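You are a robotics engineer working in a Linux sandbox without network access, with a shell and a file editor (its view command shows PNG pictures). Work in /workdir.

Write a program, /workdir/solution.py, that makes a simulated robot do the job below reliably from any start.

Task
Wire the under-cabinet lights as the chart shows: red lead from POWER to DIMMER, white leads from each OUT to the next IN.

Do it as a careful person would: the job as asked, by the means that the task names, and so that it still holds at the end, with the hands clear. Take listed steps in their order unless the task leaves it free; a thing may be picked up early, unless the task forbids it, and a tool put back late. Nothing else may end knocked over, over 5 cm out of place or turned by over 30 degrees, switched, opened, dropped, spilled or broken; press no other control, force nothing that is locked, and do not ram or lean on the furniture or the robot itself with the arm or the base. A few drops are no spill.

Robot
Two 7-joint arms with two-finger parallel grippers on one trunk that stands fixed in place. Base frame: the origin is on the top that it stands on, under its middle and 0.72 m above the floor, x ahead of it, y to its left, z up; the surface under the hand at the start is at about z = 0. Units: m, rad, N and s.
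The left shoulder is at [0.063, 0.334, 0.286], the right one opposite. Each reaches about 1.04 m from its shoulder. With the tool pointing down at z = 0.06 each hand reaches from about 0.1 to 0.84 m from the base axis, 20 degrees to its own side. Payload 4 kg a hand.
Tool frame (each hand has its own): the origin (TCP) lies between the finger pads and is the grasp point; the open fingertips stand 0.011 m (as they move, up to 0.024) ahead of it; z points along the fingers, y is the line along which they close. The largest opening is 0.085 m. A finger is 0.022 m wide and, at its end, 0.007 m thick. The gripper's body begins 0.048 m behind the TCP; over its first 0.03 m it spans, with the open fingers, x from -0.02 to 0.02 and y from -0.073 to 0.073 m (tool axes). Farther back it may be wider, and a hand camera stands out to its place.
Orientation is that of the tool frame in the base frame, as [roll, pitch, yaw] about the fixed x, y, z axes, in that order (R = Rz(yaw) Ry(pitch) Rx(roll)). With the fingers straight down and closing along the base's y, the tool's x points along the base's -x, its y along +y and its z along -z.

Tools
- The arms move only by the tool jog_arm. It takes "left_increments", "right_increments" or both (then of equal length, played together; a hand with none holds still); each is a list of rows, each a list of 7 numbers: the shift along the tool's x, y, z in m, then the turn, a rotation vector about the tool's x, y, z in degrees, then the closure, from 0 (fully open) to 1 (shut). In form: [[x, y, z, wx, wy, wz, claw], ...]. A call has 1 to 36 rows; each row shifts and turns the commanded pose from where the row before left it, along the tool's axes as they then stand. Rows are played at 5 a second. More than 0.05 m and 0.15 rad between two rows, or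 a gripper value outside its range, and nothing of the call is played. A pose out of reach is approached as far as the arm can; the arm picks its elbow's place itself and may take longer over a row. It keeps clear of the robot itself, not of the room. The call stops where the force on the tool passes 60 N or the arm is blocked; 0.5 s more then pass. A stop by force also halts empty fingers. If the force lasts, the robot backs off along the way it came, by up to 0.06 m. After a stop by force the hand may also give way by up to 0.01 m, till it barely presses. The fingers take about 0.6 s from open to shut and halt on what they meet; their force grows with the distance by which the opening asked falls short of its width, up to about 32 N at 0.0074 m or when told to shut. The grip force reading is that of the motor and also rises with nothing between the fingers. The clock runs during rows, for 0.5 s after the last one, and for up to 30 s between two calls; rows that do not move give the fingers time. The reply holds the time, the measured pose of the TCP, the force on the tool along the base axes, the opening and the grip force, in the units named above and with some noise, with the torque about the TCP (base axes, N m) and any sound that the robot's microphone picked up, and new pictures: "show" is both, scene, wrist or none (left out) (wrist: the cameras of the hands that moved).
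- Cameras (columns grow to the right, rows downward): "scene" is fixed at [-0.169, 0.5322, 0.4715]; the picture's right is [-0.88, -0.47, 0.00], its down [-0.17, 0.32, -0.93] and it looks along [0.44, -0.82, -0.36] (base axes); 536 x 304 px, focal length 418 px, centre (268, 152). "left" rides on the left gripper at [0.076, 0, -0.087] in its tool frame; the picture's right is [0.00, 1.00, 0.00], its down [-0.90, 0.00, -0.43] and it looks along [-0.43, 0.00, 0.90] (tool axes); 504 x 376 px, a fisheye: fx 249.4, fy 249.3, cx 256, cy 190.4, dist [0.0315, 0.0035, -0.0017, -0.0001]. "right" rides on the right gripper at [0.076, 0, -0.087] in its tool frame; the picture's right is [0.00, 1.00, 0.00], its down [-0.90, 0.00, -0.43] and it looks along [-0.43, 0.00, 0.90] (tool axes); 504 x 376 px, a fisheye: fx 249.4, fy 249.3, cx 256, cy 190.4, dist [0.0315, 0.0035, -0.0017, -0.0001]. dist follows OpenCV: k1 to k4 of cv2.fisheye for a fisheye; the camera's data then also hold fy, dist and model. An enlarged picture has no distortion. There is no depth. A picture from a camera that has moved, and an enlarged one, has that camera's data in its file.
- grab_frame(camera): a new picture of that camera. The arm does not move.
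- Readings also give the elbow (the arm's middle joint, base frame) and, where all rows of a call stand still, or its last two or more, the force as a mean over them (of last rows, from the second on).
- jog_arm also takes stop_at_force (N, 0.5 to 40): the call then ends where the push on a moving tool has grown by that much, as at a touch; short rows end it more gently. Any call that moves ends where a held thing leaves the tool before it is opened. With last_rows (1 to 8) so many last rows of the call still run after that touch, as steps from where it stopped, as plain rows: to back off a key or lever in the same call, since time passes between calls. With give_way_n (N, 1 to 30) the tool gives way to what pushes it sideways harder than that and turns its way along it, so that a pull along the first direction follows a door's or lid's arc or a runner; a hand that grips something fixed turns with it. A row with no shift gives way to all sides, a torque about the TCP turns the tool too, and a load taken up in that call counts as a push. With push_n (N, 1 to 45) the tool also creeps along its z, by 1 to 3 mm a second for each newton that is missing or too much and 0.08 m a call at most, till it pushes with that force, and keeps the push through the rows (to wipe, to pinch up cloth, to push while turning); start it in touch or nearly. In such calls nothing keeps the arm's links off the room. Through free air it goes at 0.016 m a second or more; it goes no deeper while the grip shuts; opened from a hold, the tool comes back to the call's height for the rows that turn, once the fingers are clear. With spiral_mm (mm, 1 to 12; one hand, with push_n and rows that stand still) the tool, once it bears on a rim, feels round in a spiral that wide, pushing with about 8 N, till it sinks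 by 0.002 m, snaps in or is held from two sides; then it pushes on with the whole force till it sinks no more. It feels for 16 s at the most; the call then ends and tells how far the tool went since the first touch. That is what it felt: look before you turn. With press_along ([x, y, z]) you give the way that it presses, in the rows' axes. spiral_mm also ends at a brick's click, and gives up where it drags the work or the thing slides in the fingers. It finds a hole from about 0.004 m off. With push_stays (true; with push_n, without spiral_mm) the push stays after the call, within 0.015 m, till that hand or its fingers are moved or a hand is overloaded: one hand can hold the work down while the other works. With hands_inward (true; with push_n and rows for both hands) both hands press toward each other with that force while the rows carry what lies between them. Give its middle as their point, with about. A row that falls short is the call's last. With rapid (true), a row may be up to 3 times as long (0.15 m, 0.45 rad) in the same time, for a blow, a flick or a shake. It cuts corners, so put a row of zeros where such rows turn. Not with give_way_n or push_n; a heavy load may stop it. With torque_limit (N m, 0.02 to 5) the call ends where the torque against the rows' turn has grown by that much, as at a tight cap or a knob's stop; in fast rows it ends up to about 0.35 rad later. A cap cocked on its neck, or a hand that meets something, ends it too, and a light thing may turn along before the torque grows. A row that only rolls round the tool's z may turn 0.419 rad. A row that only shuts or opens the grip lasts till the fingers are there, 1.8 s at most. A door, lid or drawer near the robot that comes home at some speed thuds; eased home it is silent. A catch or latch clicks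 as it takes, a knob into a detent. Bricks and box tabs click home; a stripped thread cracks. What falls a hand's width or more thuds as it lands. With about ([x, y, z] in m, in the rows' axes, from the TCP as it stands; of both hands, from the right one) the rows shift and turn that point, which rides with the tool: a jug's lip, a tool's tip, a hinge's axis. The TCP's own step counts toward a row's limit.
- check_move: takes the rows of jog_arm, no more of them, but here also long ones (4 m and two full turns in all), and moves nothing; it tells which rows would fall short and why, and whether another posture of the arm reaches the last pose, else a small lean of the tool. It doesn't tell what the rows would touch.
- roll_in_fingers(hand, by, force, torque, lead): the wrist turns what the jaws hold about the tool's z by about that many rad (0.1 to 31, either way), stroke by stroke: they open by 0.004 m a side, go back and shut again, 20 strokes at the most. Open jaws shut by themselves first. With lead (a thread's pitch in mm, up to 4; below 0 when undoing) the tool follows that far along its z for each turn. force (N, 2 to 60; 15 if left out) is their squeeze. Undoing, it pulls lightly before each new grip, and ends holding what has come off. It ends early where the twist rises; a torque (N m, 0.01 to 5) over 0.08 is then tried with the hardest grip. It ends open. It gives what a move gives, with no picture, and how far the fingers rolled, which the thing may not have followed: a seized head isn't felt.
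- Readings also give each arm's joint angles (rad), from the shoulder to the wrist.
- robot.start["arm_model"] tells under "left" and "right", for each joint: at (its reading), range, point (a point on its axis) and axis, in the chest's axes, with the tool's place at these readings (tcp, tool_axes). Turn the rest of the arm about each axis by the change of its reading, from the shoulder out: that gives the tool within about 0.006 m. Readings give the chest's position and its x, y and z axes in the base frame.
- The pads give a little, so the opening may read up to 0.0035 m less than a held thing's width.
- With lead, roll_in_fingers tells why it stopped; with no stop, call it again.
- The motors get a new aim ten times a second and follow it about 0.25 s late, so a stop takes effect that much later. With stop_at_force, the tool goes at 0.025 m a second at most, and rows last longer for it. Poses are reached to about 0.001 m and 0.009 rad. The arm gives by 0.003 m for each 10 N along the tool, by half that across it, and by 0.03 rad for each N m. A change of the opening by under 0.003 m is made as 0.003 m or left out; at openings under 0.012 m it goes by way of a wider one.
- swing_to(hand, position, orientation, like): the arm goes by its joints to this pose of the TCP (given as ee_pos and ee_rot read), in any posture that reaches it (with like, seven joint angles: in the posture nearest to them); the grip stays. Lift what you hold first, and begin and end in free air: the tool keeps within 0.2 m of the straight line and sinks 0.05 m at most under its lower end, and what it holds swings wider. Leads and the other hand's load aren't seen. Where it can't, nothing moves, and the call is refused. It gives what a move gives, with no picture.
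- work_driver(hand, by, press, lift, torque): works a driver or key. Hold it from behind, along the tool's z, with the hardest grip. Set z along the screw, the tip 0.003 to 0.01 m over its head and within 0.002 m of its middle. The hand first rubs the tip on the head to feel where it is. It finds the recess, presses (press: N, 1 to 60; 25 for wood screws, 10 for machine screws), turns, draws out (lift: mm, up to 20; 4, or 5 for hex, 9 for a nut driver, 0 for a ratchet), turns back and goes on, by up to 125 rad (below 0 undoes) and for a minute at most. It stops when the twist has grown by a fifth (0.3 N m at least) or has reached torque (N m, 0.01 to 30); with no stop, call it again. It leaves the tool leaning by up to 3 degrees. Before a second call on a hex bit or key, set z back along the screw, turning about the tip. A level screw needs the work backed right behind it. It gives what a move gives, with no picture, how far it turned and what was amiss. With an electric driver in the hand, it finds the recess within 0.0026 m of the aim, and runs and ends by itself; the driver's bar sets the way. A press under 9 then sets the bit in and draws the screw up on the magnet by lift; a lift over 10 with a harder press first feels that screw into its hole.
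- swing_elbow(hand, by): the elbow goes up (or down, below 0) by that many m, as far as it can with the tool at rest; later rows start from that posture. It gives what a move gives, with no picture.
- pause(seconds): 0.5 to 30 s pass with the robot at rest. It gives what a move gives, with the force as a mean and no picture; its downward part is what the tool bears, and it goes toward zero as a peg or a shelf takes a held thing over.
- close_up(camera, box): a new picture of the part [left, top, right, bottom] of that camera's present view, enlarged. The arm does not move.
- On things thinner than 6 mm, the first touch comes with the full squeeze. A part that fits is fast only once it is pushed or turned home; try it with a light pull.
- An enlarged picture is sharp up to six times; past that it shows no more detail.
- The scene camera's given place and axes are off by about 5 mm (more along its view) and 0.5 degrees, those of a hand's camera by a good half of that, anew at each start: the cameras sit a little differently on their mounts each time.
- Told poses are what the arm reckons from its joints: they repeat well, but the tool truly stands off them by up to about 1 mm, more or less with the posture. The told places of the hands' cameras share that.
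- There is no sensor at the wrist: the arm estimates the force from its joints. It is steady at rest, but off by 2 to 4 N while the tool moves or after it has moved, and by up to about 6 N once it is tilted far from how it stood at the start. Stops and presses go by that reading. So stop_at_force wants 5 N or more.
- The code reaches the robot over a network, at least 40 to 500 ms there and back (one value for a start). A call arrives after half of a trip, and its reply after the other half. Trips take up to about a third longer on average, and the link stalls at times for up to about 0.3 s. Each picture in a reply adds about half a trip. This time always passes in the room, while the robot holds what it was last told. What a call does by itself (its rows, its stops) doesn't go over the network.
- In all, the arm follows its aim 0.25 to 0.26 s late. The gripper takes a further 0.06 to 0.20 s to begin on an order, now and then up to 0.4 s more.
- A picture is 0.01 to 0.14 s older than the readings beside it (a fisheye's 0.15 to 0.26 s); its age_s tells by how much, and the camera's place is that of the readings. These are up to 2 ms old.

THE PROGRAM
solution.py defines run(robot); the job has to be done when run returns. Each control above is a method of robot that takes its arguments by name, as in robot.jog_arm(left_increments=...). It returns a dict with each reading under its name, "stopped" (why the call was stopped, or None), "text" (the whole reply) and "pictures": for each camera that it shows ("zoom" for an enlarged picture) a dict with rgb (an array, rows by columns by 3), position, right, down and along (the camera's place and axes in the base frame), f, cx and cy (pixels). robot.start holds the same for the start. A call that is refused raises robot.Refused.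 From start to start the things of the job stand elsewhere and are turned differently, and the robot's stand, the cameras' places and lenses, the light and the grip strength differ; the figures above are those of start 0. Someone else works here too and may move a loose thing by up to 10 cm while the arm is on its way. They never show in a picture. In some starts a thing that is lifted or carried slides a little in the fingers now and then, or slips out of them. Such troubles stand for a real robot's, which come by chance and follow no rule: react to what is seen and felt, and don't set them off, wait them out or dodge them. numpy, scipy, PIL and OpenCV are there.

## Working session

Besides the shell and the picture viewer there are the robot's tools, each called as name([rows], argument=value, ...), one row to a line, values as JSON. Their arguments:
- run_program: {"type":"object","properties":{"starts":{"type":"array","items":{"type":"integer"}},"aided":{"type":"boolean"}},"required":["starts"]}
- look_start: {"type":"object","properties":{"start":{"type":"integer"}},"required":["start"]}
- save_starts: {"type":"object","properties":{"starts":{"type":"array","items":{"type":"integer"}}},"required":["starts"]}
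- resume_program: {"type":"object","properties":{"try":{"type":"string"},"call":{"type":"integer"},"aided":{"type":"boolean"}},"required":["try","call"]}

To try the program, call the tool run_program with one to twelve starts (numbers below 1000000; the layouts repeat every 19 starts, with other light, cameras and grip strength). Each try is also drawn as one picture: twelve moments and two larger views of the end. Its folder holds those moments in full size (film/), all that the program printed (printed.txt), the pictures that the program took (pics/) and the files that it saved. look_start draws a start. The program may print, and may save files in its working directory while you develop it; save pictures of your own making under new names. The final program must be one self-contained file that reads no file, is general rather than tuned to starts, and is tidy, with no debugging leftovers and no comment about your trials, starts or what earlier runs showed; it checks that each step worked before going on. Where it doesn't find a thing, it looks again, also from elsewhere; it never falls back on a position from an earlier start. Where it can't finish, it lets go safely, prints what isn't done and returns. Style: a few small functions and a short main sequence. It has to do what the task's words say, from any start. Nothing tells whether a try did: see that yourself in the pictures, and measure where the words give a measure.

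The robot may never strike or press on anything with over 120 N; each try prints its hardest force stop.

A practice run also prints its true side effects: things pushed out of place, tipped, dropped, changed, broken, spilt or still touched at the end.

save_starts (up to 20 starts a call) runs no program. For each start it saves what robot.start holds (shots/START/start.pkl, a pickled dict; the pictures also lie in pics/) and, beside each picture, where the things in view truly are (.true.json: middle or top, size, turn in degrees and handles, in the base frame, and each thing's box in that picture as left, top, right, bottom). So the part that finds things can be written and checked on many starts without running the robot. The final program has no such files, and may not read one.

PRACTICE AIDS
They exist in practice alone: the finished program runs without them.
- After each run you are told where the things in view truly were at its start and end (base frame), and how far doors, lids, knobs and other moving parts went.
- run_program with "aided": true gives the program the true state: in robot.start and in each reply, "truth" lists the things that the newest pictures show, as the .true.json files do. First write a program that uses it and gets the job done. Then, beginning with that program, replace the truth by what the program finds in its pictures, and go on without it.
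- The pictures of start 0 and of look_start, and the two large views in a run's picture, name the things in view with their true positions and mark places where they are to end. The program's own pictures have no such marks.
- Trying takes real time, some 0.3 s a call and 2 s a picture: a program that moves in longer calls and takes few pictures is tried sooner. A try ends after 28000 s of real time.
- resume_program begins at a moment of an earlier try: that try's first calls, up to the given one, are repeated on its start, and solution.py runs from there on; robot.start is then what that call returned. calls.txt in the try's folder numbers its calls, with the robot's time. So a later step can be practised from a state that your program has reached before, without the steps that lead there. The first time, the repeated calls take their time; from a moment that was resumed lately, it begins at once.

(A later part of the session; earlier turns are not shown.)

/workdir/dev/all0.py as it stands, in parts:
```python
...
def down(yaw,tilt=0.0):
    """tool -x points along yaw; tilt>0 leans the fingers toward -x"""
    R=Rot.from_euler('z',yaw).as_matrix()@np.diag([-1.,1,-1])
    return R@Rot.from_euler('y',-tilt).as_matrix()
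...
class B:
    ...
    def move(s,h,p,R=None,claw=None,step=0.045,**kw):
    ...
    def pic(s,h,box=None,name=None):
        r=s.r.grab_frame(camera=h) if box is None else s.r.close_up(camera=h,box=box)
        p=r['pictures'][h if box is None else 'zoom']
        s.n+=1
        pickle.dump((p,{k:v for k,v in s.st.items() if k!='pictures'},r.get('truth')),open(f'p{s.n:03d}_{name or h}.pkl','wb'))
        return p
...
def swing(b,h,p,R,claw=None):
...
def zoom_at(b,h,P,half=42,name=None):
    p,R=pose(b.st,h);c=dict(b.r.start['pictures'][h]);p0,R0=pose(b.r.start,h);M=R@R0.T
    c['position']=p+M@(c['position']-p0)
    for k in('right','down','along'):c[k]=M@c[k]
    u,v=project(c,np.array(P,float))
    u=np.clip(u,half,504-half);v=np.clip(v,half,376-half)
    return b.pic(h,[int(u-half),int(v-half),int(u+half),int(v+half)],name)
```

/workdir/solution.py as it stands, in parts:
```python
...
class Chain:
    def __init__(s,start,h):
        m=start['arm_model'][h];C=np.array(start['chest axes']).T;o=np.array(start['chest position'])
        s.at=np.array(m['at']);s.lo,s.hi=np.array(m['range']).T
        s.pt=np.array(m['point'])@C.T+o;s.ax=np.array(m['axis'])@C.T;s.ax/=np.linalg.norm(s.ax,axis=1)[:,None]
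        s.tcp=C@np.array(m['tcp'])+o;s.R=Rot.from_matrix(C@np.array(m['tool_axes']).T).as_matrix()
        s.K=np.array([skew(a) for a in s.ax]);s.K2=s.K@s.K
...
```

```bash
cd /workdir; mkdir -p src
cat > src/a_head.py <<'E'
"""Wire the under-cabinet lights: red lead POWER -> DIMMER, white leads from each OUT to the next IN.

Poses are 4 x 4 matrices in the base frame.
Rail frame: origin on the table under the middle of the dimmer's front, x toward light 3, y into the sockets.
Plug frame: origin in the middle of its body, x toward the pin, z up when it lies flat.
Chart frame: origin in the middle of its front foot, x along the foot, y toward its back.
"""
import itertools
from dataclasses import dataclass

import cv2
import numpy as np
from scipy import ndimage
from scipy.optimize import least_squares
from scipy.spatial.transform import Rotation

HANDS = ("left", "right")

# ---------------------------------------------------------------- geometry


def pose(position=(0, 0, 0), turn=(0, 0, 0)):
    """A pose from a position and a rotation vector."""
    out = np.eye(4)
    out[:3, :3] = Rotation.from_rotvec(turn).as_matrix()
    out[:3, 3] = position
    return out


def flat_pose(x, y, z, yaw):
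    return pose((x, y, z), (0, 0, yaw))


def unpose(t):
    """The position and rotation vector of a pose, as six numbers."""
    return np.r_[t[:3, 3], Rotation.from_matrix(t[:3, :3]).as_rotvec()]


def inverse(t):
    return np.linalg.inv(t)


def apply(t, points):
    return np.asarray(points, float) @ t[:3, :3].T + t[:3, 3]


def heading(t):
    return np.arctan2(t[1, 0], t[0, 0])


def wrap(angle):
    return (angle + np.pi) % (2 * np.pi) - np.pi


def length(v):
    return np.linalg.norm(v, axis=-1)


def unit(v):
    return v / np.maximum(length(v), 1e-12)[..., None]


def corners(low, high):
    return np.array(list(itertools.product(*zip(low, high))), float)


def rounded(low, high, radius):
    """A convex part: a box with rounded edges, as inner corners and a radius."""
    return corners(np.add(low, radius), np.subtract(high, radius)), radius


E
cat > src/b_model.py <<'E'
# ---------------------------------------------------------------- the things of the job

PITCH = 0.135
MODULES = [((k * PITCH - 0.044, 0, 0.012), (k * PITCH + 0.044, 0.08, 0.038)) for k in range(4)]
MODULE_PARTS = [rounded(low, high, 0.002) for low, high in MODULES]


E
cat > src/c_view.py <<'E'
# ---------------------------------------------------------------- pictures


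class View:
    """A picture, its camera's pose and lens, and the pose and opening of the hand that took it."""

    def __init__(self, picture, tool, width, correction):
        self.rgb = picture["rgb"].astype(np.float32)
        told = np.eye(4)
        told[:3] = np.column_stack([picture[key] for key in ("right", "down", "along", "position")])
        self.tool, self.width = tool, width
        self.shift = tool @ correction @ inverse(tool)
        self.camera = self.shift @ told
        self.eye = self.camera[:3, 3]
        self.focal = np.array([picture["f"], picture.get("fy", picture["f"])])
        self.centre = np.array([picture["cx"], picture["cy"]])
        self.fisheye = picture["dist"] if picture.get("model") == "fisheye" else None

    def project(self, points):
        local = (points - self.eye) @ self.camera[:3, :3]
        if self.fisheye is None:
            return local[..., :2] / np.maximum(local[..., 2:], 1e-4) * self.focal + self.centre
        angle = np.arctan2(length(local[..., :2]), local[..., 2])
        bent = angle * (1 + angle ** 2 * np.polyval(self.fisheye[::-1], angle ** 2))
        return unit(local[..., :2]) * bent[..., None] * self.focal + self.centre

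    def sample(self, image, points):
        """The image's values at a 2-D array of points in space."""
        return cv2.remap(image, self.project(points).astype(np.float32), None, cv2.INTER_LINEAR,
                         borderMode=cv2.BORDER_REPLICATE)

    def shows(self, points):
        """Which points lie within the picture and are not behind the camera's own gripper."""
        pixel = self.project(points)
        seen = np.all((pixel > 2) & (pixel < np.subtract(self.rgb.shape[1::-1], 3)), axis=-1)
        if self.fisheye is not None:
            seen &= length(pixel - self.centre) < 262
        eye, local = apply(inverse(self.tool), self.eye), apply(inverse(self.tool), points)
        for x in (-0.012, 0.0, 0.012, 0.021):
            share = (eye[0] - x) / np.maximum(eye[0] - local[..., 0], 1e-6)
            y, z = (eye[k] + share * (local[..., k] - eye[k]) for k in (1, 2))
            out = np.abs(y) - self.width / 2
            tip = finger_tip(self.width)
            finger = (x < 0.02) & (z < tip + 0.002) & (out > -0.001) & (out < 0.016)
            linkage = (z < tip - 0.034) & (out > -0.003 + 0.9 * (z - tip + 0.04)) & (np.abs(y) < 0.08)
            seen &= ~((share < 1) & (finger | linkage))
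        return seen


def finger_tip(width):
    """How far the fingertips stand ahead of the tool's origin at this opening."""
    return 0.024 - 0.013 * (width / 0.085) ** 2


class Grid:
    """Evenly spaced points on a level plane; rows run along the frame's y, columns along its x."""

    def __init__(self, frame, low, high, step, z):
        self.frame, self.low, self.step, self.z = frame, np.array(low), step, z
        columns, rows = np.meshgrid(*(np.arange(int((b - a) / step)) for a, b in zip(low, high)))
        self.points = self.place(np.dstack([columns, rows]))

    def place(self, cells):
        flat = self.low + np.asarray(cells) * self.step
        return apply(self.frame, np.concatenate([flat, np.full_like(flat[..., :1], self.z)], axis=-1))


def tinted(view):
    """Per pixel, how white and how red it is (0 to 1), judged against the colour of the table."""
    around = Grid(flat_pose(*view.eye[:2], 0, 0), (-1, -1), (1, 1), 0.03, 0).points
    around = view.eye * (1, 1, 0) + (around - view.eye * (1, 1, 0)) * min(0.4, 1.5 * view.eye[2])
    logs = np.log(view.sample(view.rgb, around)[view.shows(around)] + 8)
    near = length(logs[:, None] - logs[None, ::5]) < 0.15
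    warm = logs[:, 0] - logs[:, 2] >= np.percentile(logs[:, 0] - logs[:, 2], 60)
    table = np.median(logs[near[:, np.argmax(near[warm].sum(0))]], axis=0)
    red, green, blue = np.moveaxis(np.log(view.rgb + 8) - table, 2, 0)
    return np.clip(np.minimum(blue, 1.5 * green + 0.3) / 0.9, 0, 1), np.clip((red - green) / 0.7, 0, 1) * (red > -0.6)


def overhead(views, grid):
    """The views' whiteness on a grid, one layer for each view, NaN where that view doesn't show it."""
    return np.array([np.where(v.shows(grid.points), v.sample(v.white, grid.points), np.nan) for v in views])


def match_pattern(image, grid, pattern, reach, yaws):
    """The level pose at which pattern(x, y), with weights from -1 to 1, best matches an image; and its score."""
    count = int(reach / grid.step)
    x, y = np.meshgrid(*[np.arange(-count, count + 1) * grid.step] * 2)
    best = (-np.inf, None)
    for yaw in yaws:
        weights = pattern(x * np.cos(yaw) + y * np.sin(yaw), y * np.cos(yaw) - x * np.sin(yaw)).astype(np.float32)
        score = cv2.filter2D(image.astype(np.float32), -1, weights, borderType=cv2.BORDER_CONSTANT)
        score /= np.abs(weights).sum()
        if score.max() > best[0]:
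            row, column = np.unravel_index(score.argmax(), score.shape)
            best = (score.max(), flat_pose(*grid.place((column, row))[:2], 0, yaw + heading(grid.frame)))
    return best[1], best[0]


def outline(parts, eye, spacing):
    """Points on the silhouette of convex parts as seen from eye, and the outward normals there."""
    points, normals = [], []
    for vertices, radius in parts:
        along = unit(vertices.mean(0) - eye)
        across = np.linalg.svd(along[None])[2][1:]
        flat = (vertices - eye) @ across.T / ((vertices - eye) @ along)[:, None]
        hull = vertices[cv2.convexHull((flat * 1e3).astype(np.float32), returnPoints=False)[:, 0]]
        for a, b in zip(hull, np.roll(hull, -1, axis=0)):
            count = int(length(b - a) / spacing + 0.5)
            normal = unit(np.cross(a - eye, b - a))
            normal *= np.sign(normal @ (a - vertices.mean(0)))
            points += [a + (b - a) * (k + 0.5) / count + radius * normal for k in range(count)]
            normals += [normal] * count
    return np.reshape(points, (-1, 3)), np.reshape(normals, (-1, 3))


def edge_offsets(view, image, points, normals, reach):
    """How far along each normal the image falls most steeply, and by which share it falls there."""
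    pixel = length(points - view.eye) / view.focal[0]
    step = np.maximum(0.5 * pixel, reach / 25)
    offsets = np.arange(-30, 31) * step[:, None]
    profile = view.sample(image, points[:, None] + offsets[..., None] * normals[:, None])
    fall = -ndimage.gaussian_filter1d(profile, 1.5, axis=1, order=1)
    share = fall / (ndimage.gaussian_filter1d(profile, 2.5, axis=1) + 20)
    peak = np.argmax(share * (np.abs(offsets) <= np.maximum(reach, 2 * pixel)[:, None]), axis=1)
    window = np.maximum(fall, 0) ** 2 * (np.abs(np.arange(61) - peak[:, None] + 0.5) < 4) + 1e-9
    return (window * offsets).sum(1) / window.sum(1), 4 * share[np.arange(len(peak)), peak], pixel


def fit_outline(view, image, parts, guess, leeway, reaches, spacing):
    """Move a thing's pose until its silhouette lies on the image's edges.

    leeway holds the standard deviations of the guess along and about the thing's own axes.
    Returns the pose, its information matrix and the share of the visible silhouette that was matched.
    """
    found, prior = guess, np.diag(1 / np.square(leeway))
    information, matched = np.zeros((6, 6)), 0.0
    for reach in reaches:
        points, normals = outline(parts, apply(inverse(found), view.eye), spacing)
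        seen = view.shows(apply(found, points))
        if seen.sum() < 8:
            return guess, np.zeros((6, 6)), 0.0
        points, normals = points[seen], normals[seen]
        offset, contrast, pixel = edge_offsets(view, image, apply(found, points), normals @ found[:3, :3].T, reach)
        rows, noise = np.hstack([normals, np.cross(points, normals)]), 0.5 * pixel + 1e-4
        moved, change = unpose(inverse(guess) @ found), np.zeros(6)
        for tolerance in reach * np.array([1, 0.5, 0.3, 0.2, 0.15]):
            miss = (offset - rows @ change) / np.maximum(tolerance, noise)
            weight = (contrast > 0.12) / (1 + miss ** 2) ** 2 / noise ** 2 / 4
            information = rows.T * weight @ rows
            change = np.linalg.solve(information + prior, rows.T * weight @ offset - prior @ moved)
        found = found @ pose(change[:3], change[3:])
        matched = np.mean((contrast > 0.12) & (np.abs(offset - rows @ change) < 2 * noise))
    return found, information, matched


def rail_pattern(x, y):
    """Four white tops, darker gaps and borders, and the black power supply before them."""
    x = x + 0.13
    index = np.round(x / PITCH)
    beside, behind = np.abs(x - index * PITCH), np.abs(y)
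    top = (index >= 0) & (index <= 3) & (beside < 0.04) & (behind < 0.037)
    gap = (x > -0.19) & (x < 0.48) & (behind < 0.037) & ((beside > 0.052) | (index < 0))
    border = (x > -0.19) & (x < 0.46) & (behind > 0.047) & (behind < 0.057)
    return top * 1.0 - gap * 1.0 - border * 0.5


def find_rail(views):
    """The rail's rough pose and the score of the match."""
    grid = Grid(np.eye(4), (-0.3, -0.9), (1.2, 0.9), 0.006, 0.038)
    layers = overhead(views, grid)
    image = np.nansum(2 * layers - 1, axis=0) / np.maximum(np.isfinite(layers).sum(0), 1)
    middle, score = match_pattern(image, grid, rail_pattern, 0.37, np.radians(np.arange(-180, 180, 2)))
    return middle @ pose((-0.13, -0.04, 0)), score


E
cat > dev/ld.py <<'E'
import glob,pickle,sys,os
src=''.join(open(f).read() for f in sorted(glob.glob('/workdir/src/*.py')))
exec(compile(src,'src','exec'))
np.set_printoptions(precision=4,suppress=True,linewidth=170)
def toolof(st,h):
    T=np.eye(4);T[:3,:3]=Rotation.from_euler('xyz',st[h+'_ee_rot']).as_matrix();T[:3,3]=st[h+'_ee_pos'];return T
def mk(p,st,h,corr=np.eye(4)):
    v=View(p,toolof(st,h),st[h+'_width'],corr);v.hand=h
    if not hasattr(v,'white') and v.fisheye is not None: v.white,v.red=tinted(v)
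    return v
def survey_views(s):
    d=glob.glob(f'/workdir/runs/00[67]_start{s}')[0];out=[]
    for f in sorted(glob.glob(d+'/p0*.pkl')):
        p,st,_=pickle.load(open(f,'rb'));out.append(mk(p,st,f.split('_')[-1][:-4]))
    return out
def draw(v,P,col=(0,255,0),im=None,k=1):
    if im is None: im=cv2.resize(v.rgb.astype(np.uint8),None,fx=k,fy=k,interpolation=cv2.INTER_CUBIC)
    for u in v.project(np.asarray(P)):
        u=(u+0.5)*k-0.5
        if 0<=u[0]<im.shape[1]-1 and 0<=u[1]<im.shape[0]-1: im[int(round(u[1])),int(round(u[0]))]=col
    return im
def sheet(ims,cols,f='/workdir/dev/s.png'):
    ims=[np.dstack([i]*3) if i.ndim==2 else i for i in ims]
    H=max(i.shape[0] for i in ims);W=max(i.shape[1] for i in ims)
    o=np.zeros(((len(ims)+cols-1)//cols*H,cols*W,3),np.uint8)
    for k,i in enumerate(ims): o[k//cols*H:k//cols*H+i.shape[0],k%cols*W:k%cols*W+i.shape[1]]=i
    cv2.imwrite(f,o[:,:,::-1])
def truth0(s):
    import json;T={}
    for c in ['scene','left','right']:
        for t in json.load(open(f'/workdir/shots/{s}/pics/000_{c}.true.json'))['things']: T[(t['name'],tuple(t['centre']))]=t
    return list(T.values())
E
cat > dev/t5.py <<'E'
exec(open('/workdir/dev/ld.py').read())
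import time
rails={};ims=[]
for s in range(19):
    vs=survey_views(s);t=time.time();T,sc=find_rail(vs);t=time.time()-t
    fits=[fit_outline(v,v.rgb[...,2].copy(),MODULE_PARTS,T,[.01,.01,.003,.005,.005,.02],(0.012,0.006,0.003,0.002),0.006) for v in vs]
    k=np.argmax([f[1][0,0]*f[2] for f in fits]);F=fits[k][0];rails[s]=flat_pose(*F[:2,3],0,heading(F))
    S=apply(rails[s],[[u,0,0] for u in(-.113,-.027,.027,.108,.162,.243,.297,.378)])
    print(s,round(sc,2),round(t,1),T[:2,3],F[:3,3],np.degrees(heading(F)).round(1),[round(float(f[2]),2) for f in fits],'trunk',length(S[:,:2]).min().round(3),'rbase',length(S[:,:2]-[.06,-.33]).min().round(3),'far',S[:,0].max().round(2))
    if s in(0,2,5,9):
        for v,f in list(zip(vs,fits))[2:]:
            ims.append(draw(v,apply(f[0],outline(MODULE_PARTS,apply(inverse(f[0]),v.eye),0.004)[0])))
            ims.append((np.dstack([v.white+v.red,v.white,v.white]).clip(0,1)*255).astype(np.uint8))
pickle.dump(rails,open('dev/rails.pkl','wb'));sheet(ims,4)
E
python3 dev/t5.py
```

```text
0 0.83 0.7 [ 0.1223 -0.0688] [ 0.1227 -0.0674 -0.0025] -82.7 [0.98, 0.99, 0.94, 0.99] trunk 0.117 rbase 0.096 far 0.17
1 0.84 0.7 [ 0.1595 -0.0875] [ 0.1543 -0.0851 -0.0016] -88.5 [0.92, 0.97, 0.96, 1.0] trunk 0.154 rbase 0.101 far 0.16
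2 0.82 0.7 [ 0.149  -0.1131] [ 0.1391 -0.1122  0.0029] -85.4 [0.96, 0.99, 0.94, 1.0] trunk 0.13 rbase 0.102 far 0.17
3 0.8 0.7 [ 0.3242 -0.4008] [ 0.3187 -0.3985  0.0034] 101.1 [0.94, 1.0, 0.94, 0.94] trunk 0.248 rbase 0.241 far 0.34
4 0.77 0.7 [ 0.4476 -0.2518] [ 0.4463 -0.2541  0.0028] 128.1 [0.93, 0.95, 0.9, 1.0] trunk 0.217 rbase 0.351 far 0.52
5 0.81 0.7 [0.296 0.02 ] [0.2965 0.0175 0.002 ] 0.5 [1.0, 0.92, 0.85, 0.94] trunk 0.184 rbase 0.368 far 0.67
6 0.84 0.7 [ 0.1552 -0.0535] [ 0.1532 -0.0556  0.0003] -94.1 [1.0, 1.0, 0.96, 0.94] trunk 0.158 rbase 0.075 far 0.16
7 0.83 0.7 [ 0.5067 -0.2978] [ 0.4984 -0.3019  0.0018] 131.0 [0.91, 1.0, 0.91, 1.0] trunk 0.251 rbase 0.35 far 0.57
8 0.82 0.7 [0.5471 0.17  ] [ 0.5384  0.173  -0.0017] -168.6 [1.0, 0.89, 0.94, 0.95] trunk 0.194 rbase 0.441 far 0.65
9 0.84 0.7 [ 0.2098 -0.0701] [ 0.2058 -0.0733  0.002 ] -49.6 [0.9, 0.98, 0.96, 0.99] trunk 0.133 rbase 0.277 far 0.45
10 0.79 0.7 [0.6369 0.097 ] [ 0.6356  0.1011 -0.0037] -174.9 [0.92, 0.89, 0.83, 0.93] trunk 0.268 rbase 0.445 far 0.75
11 0.85 0.7 [ 0.143  -0.0171] [ 0.144  -0.0181  0.0051] -86.3 [0.92, 0.95, 0.93, 0.99] trunk 0.143 rbase 0.104 far 0.17
12 0.72 0.7 [ 0.8153 -0.0426] [ 0.8155 -0.0428  0.0021] 177.3 [0.81, 1.0, 0.0, 0.77] trunk 0.439 rbase 0.486 far 0.93
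13 0.78 0.7 [ 0.308  -0.4271] [ 0.3043 -0.4266 -0.0004] 99.7 [0.91, 0.96, 0.9, 0.98] trunk 0.247 rbase 0.226 far 0.32
14 0.84 0.7 [ 0.8415 -0.0518] [ 0.844  -0.0449 -0.0034] 175.0 [0.83, 0.95, 0.0, 0.8] trunk 0.468 rbase 0.517 far 0.96
15 0.84 0.7 [ 0.7415 -0.0959] [ 0.7407 -0.0938  0.004 ] 168.7 [0.9, 1.0, 0.94, 0.73] trunk 0.371 rbase 0.439 far 0.85
16 0.76 0.7 [0.2855 0.0155] [0.2876 0.0177 0.0024] 1.5 [1.0, 0.91, 0.75, 0.94] trunk 0.175 rbase 0.363 far 0.67
17 0.89 0.7 [ 0.2054 -0.2258] [ 0.2042 -0.224   0.0036] 76.1 [1.0, 0.94, 0.97, 0.96] trunk 0.252 rbase 0.117 far 0.3
18 0.83 0.7 [ 0.1446 -0.0549] [ 0.1444 -0.0568 -0.0004] -83.4 [0.98, 1.0, 0.91, 1.0] trunk 0.143 rbase 0.117 far 0.19
```

View /workdir/dev/s.png

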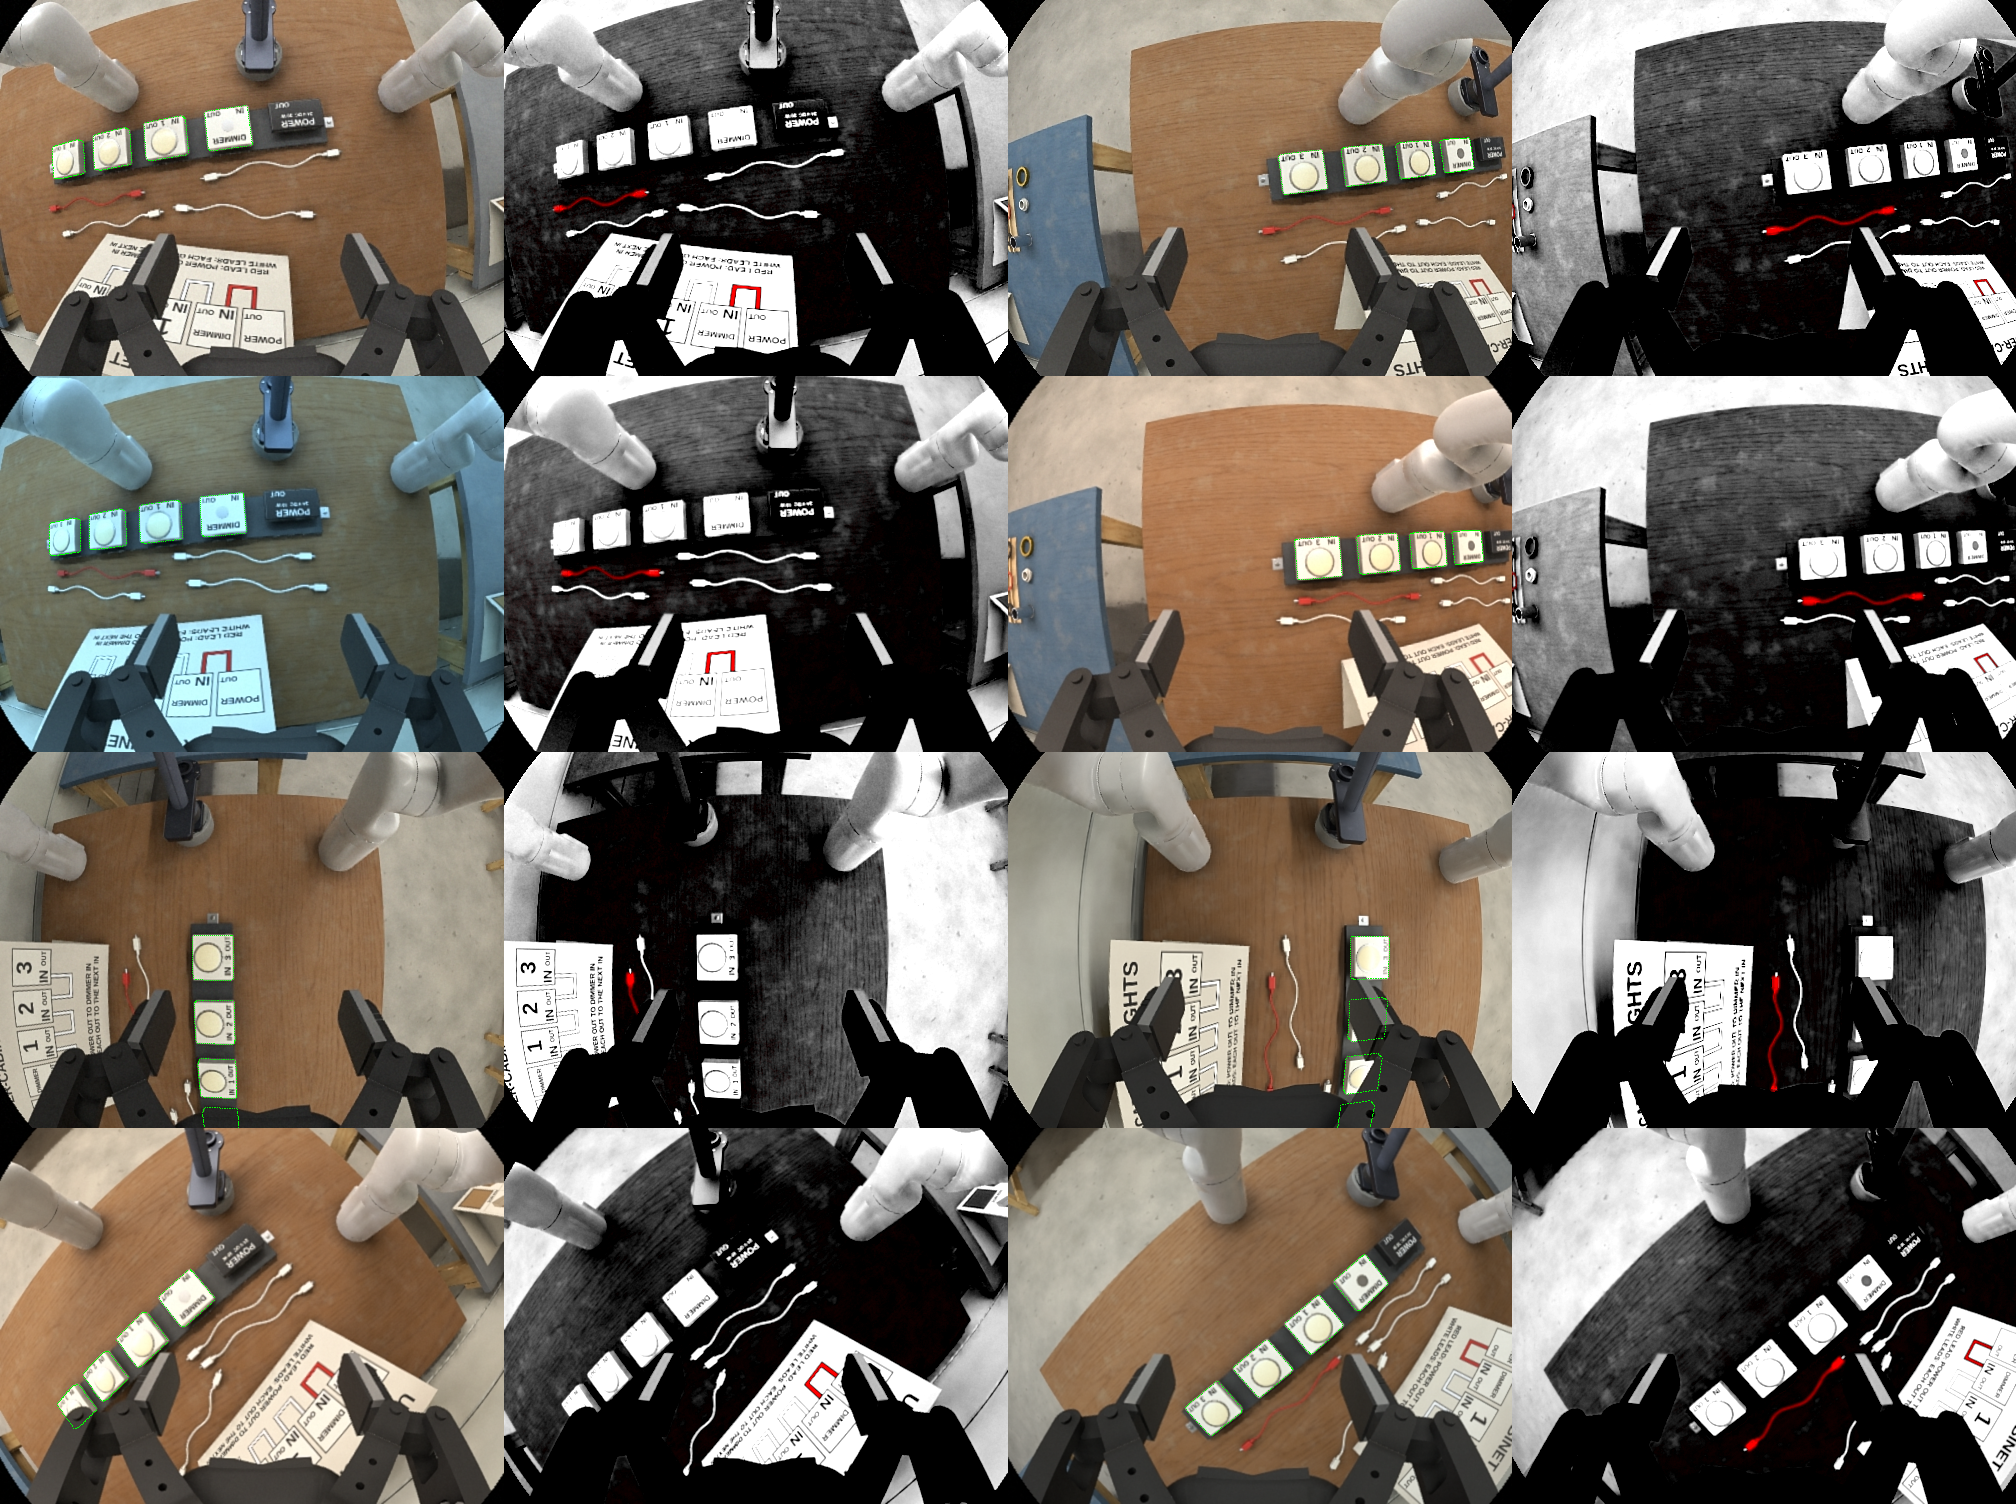

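```bash
cd /workdir; python3 - <<'E'
s=open('src/c_view.py').read()
i=s.index('def rail_pattern')
s=s[:i]+'''def rail_pattern(x, y):
    """Four white tops with darker gaps and borders."""
    x = x + 1.5 * PITCH
    index = np.clip(np.round(x / PITCH), 0, 3)
    beside, behind = np.abs(x - index * PITCH), np.abs(y)
    top = (beside < 0.04) & (behind < 0.037)
    gap = (beside > 0.052) & (beside < 0.12) & (behind < 0.037)
    border = (beside < 0.07) & (behind > 0.047) & (behind < 0.057)
    return top * 1.0 - gap * 1.0 - border * 0.5


def find_rail(views):
    """The rail's rough pose and the score of the match; the black power supply marks its first end."""
    grid = Grid(np.eye(4), (-0.3, -0.9), (1.2, 0.9), 0.006, 0.038)
    layers = overhead(views, grid)
    image = np.nansum(2 * layers - 1, axis=0) / np.maximum(np.isfinite(layers).sum(0), 1)
    middle, score = match_pattern(image, grid, rail_pattern, 0.33, np.radians(np.arange(0, 180, 2)))
    choices = [middle @ flat_pose(0, 0, 0, yaw) @ pose((-1.5 * PITCH, -0.04, 0)) for yaw in (0, np.pi)]
    warmth = []
    for rail in choices:
        top = Grid(rail, (-0.185, 0.01), (-0.11, 0.05), 0.005, 0.04).points
        colours = np.vstack([v.sample(v.rgb, top)[v.shows(top)] for v in views])
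        warmth.append(np.median(np.log((colours[:, 0] + 8) / (colours[:, 2] + 8))) if len(colours) else 0.4)
    return choices[int(np.argmin(warmth))], score


'''
open('src/c_view.py','w').write(s)
E
sed -i 's/if s in(0,2,5,9):/if s in(6,):/' dev/t5.py; cat >> dev/t5.py <<'E'
ims=[]
for s in (6,0):
  for v in survey_views(s)[2:]:
    g=Grid(flat_pose(0.3,0.1,0,-np.pi/2)@pose((0,0,0),(np.pi,0,0)),(0,0),(0.65,0.4),0.0008,0)
    im=v.sample(v.rgb,g.points).astype(np.uint8)
    def px(p): return (int((0.1-p[1])/0.0008),int((0.3-p[0])/0.0008))
    cv2.circle(im,px((0.06,-0.33)),int(0.046/0.0008),(0,255,0));cv2.circle(im,px((0,0)),int(0.05/0.0008),(0,255,0))
    for p in apply(rails[s],[[u,0,0] for u in(-.113,-.027,.027,.108,.162,.243,.297,.378)]): cv2.circle(im,px(p),3,(255,0,255),-1)
    ims.append(im)
sheet(ims,2)
E
python3 dev/t5.py
```

```text
0 0.82 0.4 [ 0.1242 -0.069 ] [ 0.1227 -0.0674 -0.0025] -82.7 [0.98, 0.99, 0.94, 0.99] trunk 0.117 rbase 0.096 far 0.17
1 0.85 0.4 [ 0.157 -0.093] [ 0.1543 -0.0851 -0.0016] -88.5 [0.92, 0.97, 0.96, 1.0] trunk 0.154 rbase 0.101 far 0.16
2 0.81 0.4 [ 0.144  -0.1128] [ 0.1391 -0.1121  0.0029] -85.4 [0.96, 0.99, 0.94, 1.0] trunk 0.13 rbase 0.102 far 0.17
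3 0.82 0.4 [ 0.1654 -0.0175] [ 0.1638 -0.0165  0.0059] -78.9 [0.94, 1.0, 0.94, 0.95] trunk 0.159 rbase 0.163 far 0.24
4 0.78 0.4 [0.1378 0.0149] [0.1333 0.015  0.0032] -51.9 [0.93, 0.95, 0.9, 1.0] trunk 0.122 rbase 0.271 far 0.37
5 0.82 0.4 [0.7005 0.1   ] [0.7008 0.1006 0.0022] -179.6 [1.0, 0.93, 0.85, 0.94] trunk 0.337 rbase 0.502 far 0.81
6 0.83 0.4 [ 0.1602 -0.0592] [ 0.1533 -0.0556  0.0003] -94.1 [1.0, 1.0, 0.96, 0.94] trunk 0.158 rbase 0.075 far 0.16
7 0.83 0.4 [ 0.1812 -0.0446] [ 0.1723 -0.0487  0.0017] -49.0 [0.91, 1.0, 0.91, 1.0] trunk 0.105 rbase 0.27 far 0.42
8 0.82 0.4 [0.1582 0.0148] [ 0.1574  0.0142 -0.001 ] 11.5 [1.0, 0.88, 0.94, 0.95] trunk 0.047 rbase 0.322 far 0.53
9 0.85 0.4 [ 0.2052 -0.0686] [ 0.2058 -0.0733  0.002 ] -49.6 [0.9, 0.98, 0.96, 0.99] trunk 0.133 rbase 0.277 far 0.45
10 0.8 0.4 [0.6372 0.096 ] [ 0.6356  0.1011 -0.0037] -174.9 [0.92, 0.89, 0.83, 0.95] trunk 0.268 rbase 0.445 far 0.75
11 0.86 0.4 [ 0.144  -0.0168] [ 0.144  -0.0181  0.005 ] -86.3 [0.92, 0.95, 0.93, 0.99] trunk 0.143 rbase 0.104 far 0.17
12 0.71 0.4 [ 0.4072 -0.0978] [ 0.4072 -0.1035  0.0017] -2.7 [0.81, 1.0, 0.0, 0.78] trunk 0.31 rbase 0.33 far 0.78
13 0.79 0.4 [ 0.1594 -0.0415] [ 0.1572 -0.0408 -0.0004] -80.3 [0.91, 0.96, 0.9, 0.98] trunk 0.153 rbase 0.147 far 0.22
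14 0.79 0.4 [ 0.4304 -0.0906] [ 0.4335 -0.0892 -0.0022] -5.0 [0.83, 0.95, 0.0, 0.8] trunk 0.331 rbase 0.362 far 0.81
15 0.83 0.4 [ 0.3276 -0.087 ] [ 0.3281 -0.0926  0.0034] -11.4 [0.9, 0.97, 0.89, 0.73] trunk 0.228 rbase 0.304 far 0.7
16 0.77 0.4 [0.687 0.107] [0.6906 0.1084 0.0025] -178.5 [1.0, 0.9, 0.78, 0.94] trunk 0.328 rbase 0.497 far 0.8
17 0.9 0.4 [0.2262 0.1882] [0.2239 0.1884 0.0032] -103.9 [1.0, 0.94, 0.97, 0.96] trunk 0.172 rbase 0.168 far 0.25
18 0.84 0.4 [ 0.1491 -0.0548] [ 0.1444 -0.0568 -0.0004] -83.4 [0.98, 1.0, 0.91, 1.0] trunk 0.143 rbase 0.117 far 0.19
```

View /workdir/dev/s.png

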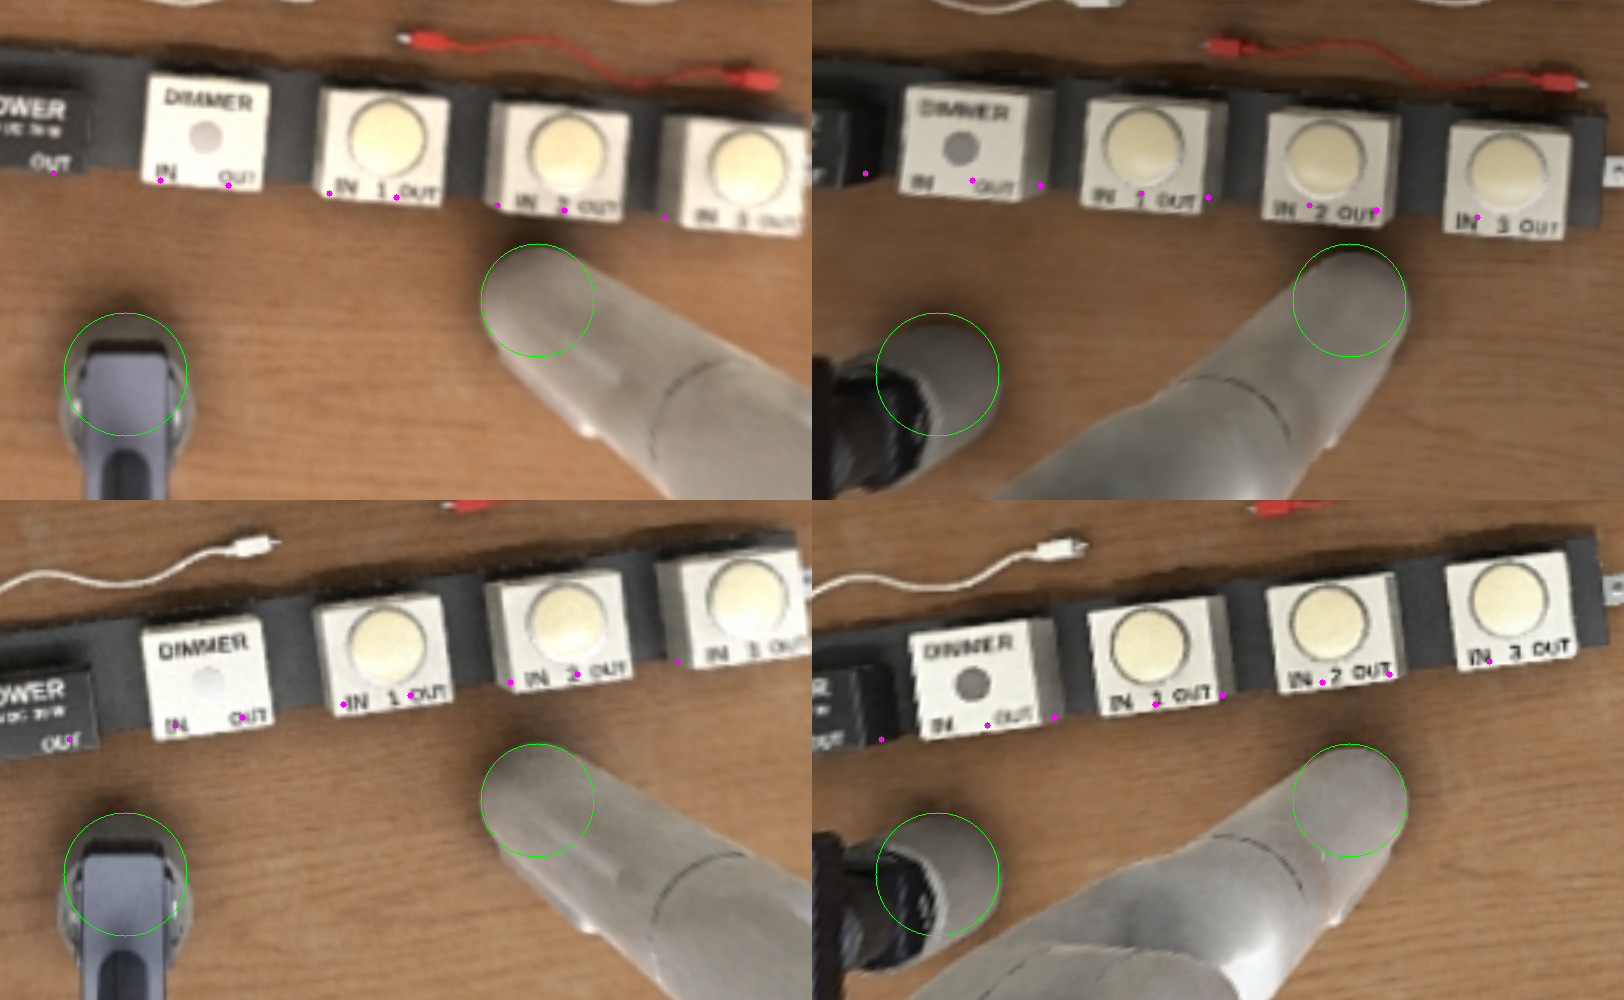

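```bash
cd /workdir; cat dev/all0.py > solution.py; cat >> solution.py <<'E'
import re
def probe(b,h,p,R,d):
    p0,R0=pose(b.st,h);rv=Rot.from_matrix(R0.T@R).as_rotvec()
    hi=np.array([p[0],p[1],p0[2]])
    rows=[[*(R0.T@(hi-p0)),*np.degrees(rv),0.85],[*(R.T@(np.array(p)-hi)),0,0,0,0.85],[*(R.T@np.array(d)),0,0,0,0.85]]
    t=b.r.check_move(**{h+'_increments':[[float(v) for v in r] for r in rows]})['text']
    m=re.findall(r'short by ([\d.]+) m and ([\d.]+)',t)
    end=np.array(p)+np.array(d)*(1-float(m[-1][0])/np.linalg.norm(d)) if m else None
    return (None if end is None else end.round(3).tolist()),t[t.find(':')+2:][:150]
def run(robot):
    b=B(robot)
    b.move('left',[0.42,0.1,0.40],claw=0.85)
    b.move('right',[0.40,-0.45,0.40],claw=0.85)
    # left camera looks at the right hand
    R=down(-np.pi/2,1.13)
    swing(b,'left',[0.40,-0.1,0.46],R)
    b.pic('left');zoom_at(b,'left',[0.40,-0.45,0.52],110)
    b.move('right',[0.40,-0.45,0.40],down(np.pi/2*0.98))
    zoom_at(b,'left',[0.40,-0.45,0.52],110)
    b.move('right',[0.40,-0.45,0.40],down(np.pi/2*0.98),claw=0.0);b.move('right',[0.40,-0.45,0.40])
    zoom_at(b,'left',[0.40,-0.45,0.52],110)
    b.move('right',[0.40,-0.45,0.40],claw=0.85)
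    swing(b,'left',[0.38,0.05,0.35],down(-np.pi/2,0))
    swing(b,'right',[0.25,-0.62,0.38],down(0.0))
    swing(b,'left',[0.30,-0.2,0.25],down(0.0))
    for yaw,leans in((0,(0,-15,-30,-45)),(np.pi,(0,15))):
        if yaw: swing(b,'left',[0.30,-0.2,0.25],down(yaw))
        for lean in leans:
            R=down(yaw,np.radians(lean))
            print(yaw,lean,'base ',*probe(b,'left',[0.26,-0.33,0.044],R,[-0.2,0,0]))
            print(yaw,lean,'trunk',*probe(b,'left',[0.26,0.0,0.044],R,[-0.25,0,0]))
    swing(b,'left',[0.30,0.1,0.3],down(np.pi))
    swing(b,'left',[0.30,0.2,0.3],down(-np.pi/2-0.3))
    swing(b,'left',[0.02,0.0+0.0,0.3] if 0 else [0.28,0.2,0.2],down(-2.5,0.8))
    b.pic('left');zoom_at(b,'left',[0,0,0.12],110)
E
```

```text
(no output)
```

run_program(starts=[11])

```text
start 11: the program ran to its end; ended at 70 s after 32 calls; force stops 0; side effects: none; picture: runs/008_start11/film.png
truly, at the start (base frame, m): red lead middle [0.297, -0.322, 0.003]; red plug middle [0.298, -0.19, 0.007], turned -31.0 degrees; red plug middle [0.297, -0.454, 0.007], turned -15.0 degrees; white lead middle [0.266, 0.089, 0.003]; white plug middle [0.242, 0.219, 0.007], turned -11.0 degrees; white plug middle [0.29, -0.041, 0.007], turned -28.0 degrees; white lead middle [0.311, 0.009, 0.003]; white plug middle [0.317, 0.141, 0.007], turned -24.0 degrees; white plug middle [0.306, -0.122, 0.007], turned -41.0 degrees; white lead middle [0.366, -0.253, 0.003]; white plug middle [0.354, -0.122, 0.007], turned -16.0 degrees; white plug middle [0.379, -0.384, 0.007], turned -33.0 degrees; wiring chart middle [0.576, -0.183, 0.133], turned -89.0 degrees
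truly, at the end (base frame, m): red lead middle [0.297, -0.322, 0.003]; red plug middle [0.298, -0.19, 0.007], turned -31.0 degrees; red plug middle [0.297, -0.454, 0.007], turned -15.0 degrees; white lead middle [0.266, 0.089, 0.003]; white plug middle [0.242, 0.219, 0.007], turned -11.0 degrees; white plug middle [0.29, -0.041, 0.007], turned -28.0 degrees; white lead middle [0.311, 0.009, 0.003]; white plug middle [0.317, 0.141, 0.007], turned -24.0 degrees; white plug middle [0.306, -0.122, 0.007], turned -41.0 degrees; white lead middle [0.366, -0.253, 0.003]; white plug middle [0.354, -0.122, 0.007], turned -16.0 degrees; white plug middle [0.379, -0.384, 0.007], turned -33.0 degrees
pose from here)
0 -15 base  [0.092, -0.33, 0.044] row 1, 2, 3 (row 1: joint 4 at its end (1 is at the shoulder); short by 0.032 m and 0.052 rad; no clear posture reaches the last pose from here)
0 -15 trunk [0.071, 0.0, 0.044] row 3 (row 3: the arm would meet the robot's body; short by 0.061 m and 0.0 rad; no clear posture reaches the last pose from here)
0 -30 base  [0.11, -0.33, 0.044] row 1, 2, 3 (row 1: joint 6 at its end (1 is at the shoulder); short by 0.05 m and 0.175 rad; no clear posture reaches the last pose from here)
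0 -30 trunk [0.076, 0.0, 0.044] row 3 (row 3: the arm would meet the robot's body; short by 0.066 m and 0.0 rad; no clear posture reaches the last pose from here)
0 -45 base  [0.123, -0.33, 0.044] row 1, 2, 3 (row 1: joint 4, 6 at its end (1 is at the shoulder); short by 0.063 m and 0.367 rad; no clear posture reaches the last pose from here)
0 -45 trunk [0.079, 0.0, 0.044] row 3 (row 3: the arm would meet the robot's body; short by 0.069 m and 0.0 rad; no clear posture reaches the last pose from here)
swing left [ 0.3  -0.2   0.25] want [ 1.134  0.701 -0.02   1.024  0.013  1.417 -1.151] got [1.141, 0.7, -0.002, 1.028, 0.0, 1.412, -1.141] [0.3, -0.2004, 0.2495] None dt 11.5
3.141592653589793 0 base  [0.068, -0.33, 0.044] row 1, 3 (row 1: joint 4 at its end (1 is at the shoulder); short by 0.008 m and 0.0 rad; no clear posture reaches the last pose from here)
3.141592653589793 0 trunk [0.066, 0.0, 0.044] row 3 (row 3: the arm would meet the robot's body; short by 0.056 m and 0.0 rad; no clear posture reaches the last pose from here)
3.141592653589793 15 base  [0.093, -0.33, 0.044] row 1, 2, 3 (row 1: joint 4 at its end (1 is at the shoulder); short by 0.033 m and 0.07 rad; no clear posture reaches the last pose from here)
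3.141592653589793 15 trunk [0.07, 0.0, 0.044] row 3 (row 3: the arm would meet the robot's body; short by 0.06 m and 0.0 rad; no clear posture reaches the last pose from here)
swing left [0.3 0.1 0.3] want [ 7.470e-01  7.900e-02 -1.500e-02  1.802e+00  1.000e-03  1.261e+00
 -7.620e-01] got [0.787, 0.075, 0.035, 1.805, -0.005, 1.258, -0.75] [0.3002, 0.1003, 0.3003] None dt 3.8
swing left [0.3 0.2 0.3] want [ 0.492 -0.063 -0.     1.945  0.     1.259 -1.763] got [0.639, -0.066, 0.136, 1.95, 0.01, 1.258, -1.777] [0.3001, 0.1999, 0.2998] None dt 3.8
swing left [0.28 0.2  0.2 ] want [-0.02   0.488 -0.013  1.962 -0.44   1.4   -0.397] got [-0.021, 0.487, -0.012, 1.963, -0.442, 1.4, -0.393] [0.2795, 0.2001, 0.2] None dt 4.9
```

```bash
cd /workdir; head -12 runs/008_start11/printed.txt | cut -c1-220; cat > dev/t6.py <<'E'
exec(open('/workdir/dev/ld.py').read())
ims=[]
fs=sorted(glob.glob('runs/008_start11/p0*.pkl'))
for f,ax in zip(fs[1:4],(0,1,1)):
    p,st,_=pickle.load(open(f,'rb'));v=mk(p,st,'left');T=toolof(st,'right')
    a,z=np.meshgrid(np.arange(-0.13,0.13,0.0005),np.arange(-0.34,0.04,0.0005))
    P=np.zeros(a.shape+(3,));P[...,ax]=a;P[...,2]=z
    im=v.sample(255*(v.rgb/255)**0.6,apply(T,P)).astype(np.uint8)
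    for k in range(20,520,40):im[::4,k]=(0,255,0) if k!=260 else (255,0,0)
    for k in range(0,760,40):im[k,::4]=(0,255,0) if k!=680 else (255,0,0)
    ims.append(im);print(apply(inverse(T),v.eye))
p,st,_=pickle.load(open(fs[-1],'rb'));v=mk(p,st,'left');print(v.eye)
a,z=np.meshgrid(np.arange(-0.16,0.10,0.0005),np.arange(0.34,-0.04,-0.0005));P=np.dstack([a,0*a,z])
im=v.sample(255*(v.rgb/255)**0.6,P).astype(np.uint8)
for k in range(0,520,40):im[::4,k]=(0,255,0) if k!=320 else (255,0,0)
for k in range(0,760,40):im[k,::4]=(0,255,0) if k!=680 else (255,0,0)
ims.append(im);sheet(ims,4)
E
python3 dev/t6.py
```

```text
move left [0.42 0.1  0.4 ] -> [0.419  0.1007 0.3998] None [0.7, -0.9, 1.6] 0.0124 t 1.2
move right [ 0.4  -0.45  0.4 ] -> [ 0.3997 -0.4501  0.4002] None [-0.3, 0.0, 0.5] 0.0124 t 2.8
swing left [ 0.4  -0.1   0.46] want [ 0.415  0.182  0.002  1.739 -1.249  1.062 -1.398] got [0.44, 0.18, 0.031, 1.742, -1.251, 1.065, -1.398] [0.3996, -0.0996, 0.4598] None dt 12.4
move right [ 0.4  -0.45  0.4 ] -> [ 0.3997 -0.45    0.4003] None [0.6, 0.2, 0.2] 0.0124 t 18.7
move right [ 0.4  -0.45  0.4 ] -> [ 0.3999 -0.4498  0.4002] None [0.1, 0.6, 0.6] 0.0852 t 20.4
move right [ 0.4  -0.45  0.4 ] -> [ 0.3999 -0.4498  0.4002] None [0.3, 0.5, 0.6] 0.0852 t 21.3
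move right [ 0.4  -0.45  0.4 ] -> [ 0.4001 -0.4505  0.3993] None [0.3, 0.0, -0.4] 0.0128 t 23.1
swing left [0.38 0.05 0.35] want [ 7.200e-01  2.700e-01  5.000e-03  1.402e+00 -1.000e-03  1.469e+00
 -2.286e+00] got [0.726, 0.271, 0.012, 1.401, -0.003, 1.471, -2.281] [0.3794, 0.0497, 0.3498] None dt 4.5
swing right [ 0.25 -0.62  0.38] want [-0.903  0.075  0.102  1.546 -0.008  1.52  -2.137] got [-0.801, 0.072, 0.215, 1.552, -0.017, 1.518, -2.124] [0.2501, -0.6198, 0.3798] None dt 4.6
swing left [ 0.3  -0.2   0.25] want [ 1.13   0.701 -0.03   1.023  0.019  1.417  1.986] got [1.1, 0.707, -0.093, 1.016, 0.059, 1.424, 1.962] [0.3006, -0.2, 0.2498] None dt 13.1
0 0 base  [0.066, -0.33, 0.044] row 1, 3 (row 1: joint 4 at its end (1 is at the shoulder); short by 0.006 m and 0.0 rad; no clear posture reaches the last pose from here)
[ 0.0007  0.4609 -0.0299]
[-0.461   0.0128 -0.0266]
[-0.4606  0.0181 -0.0271]
[0.3716 0.2694 0.2057]
```

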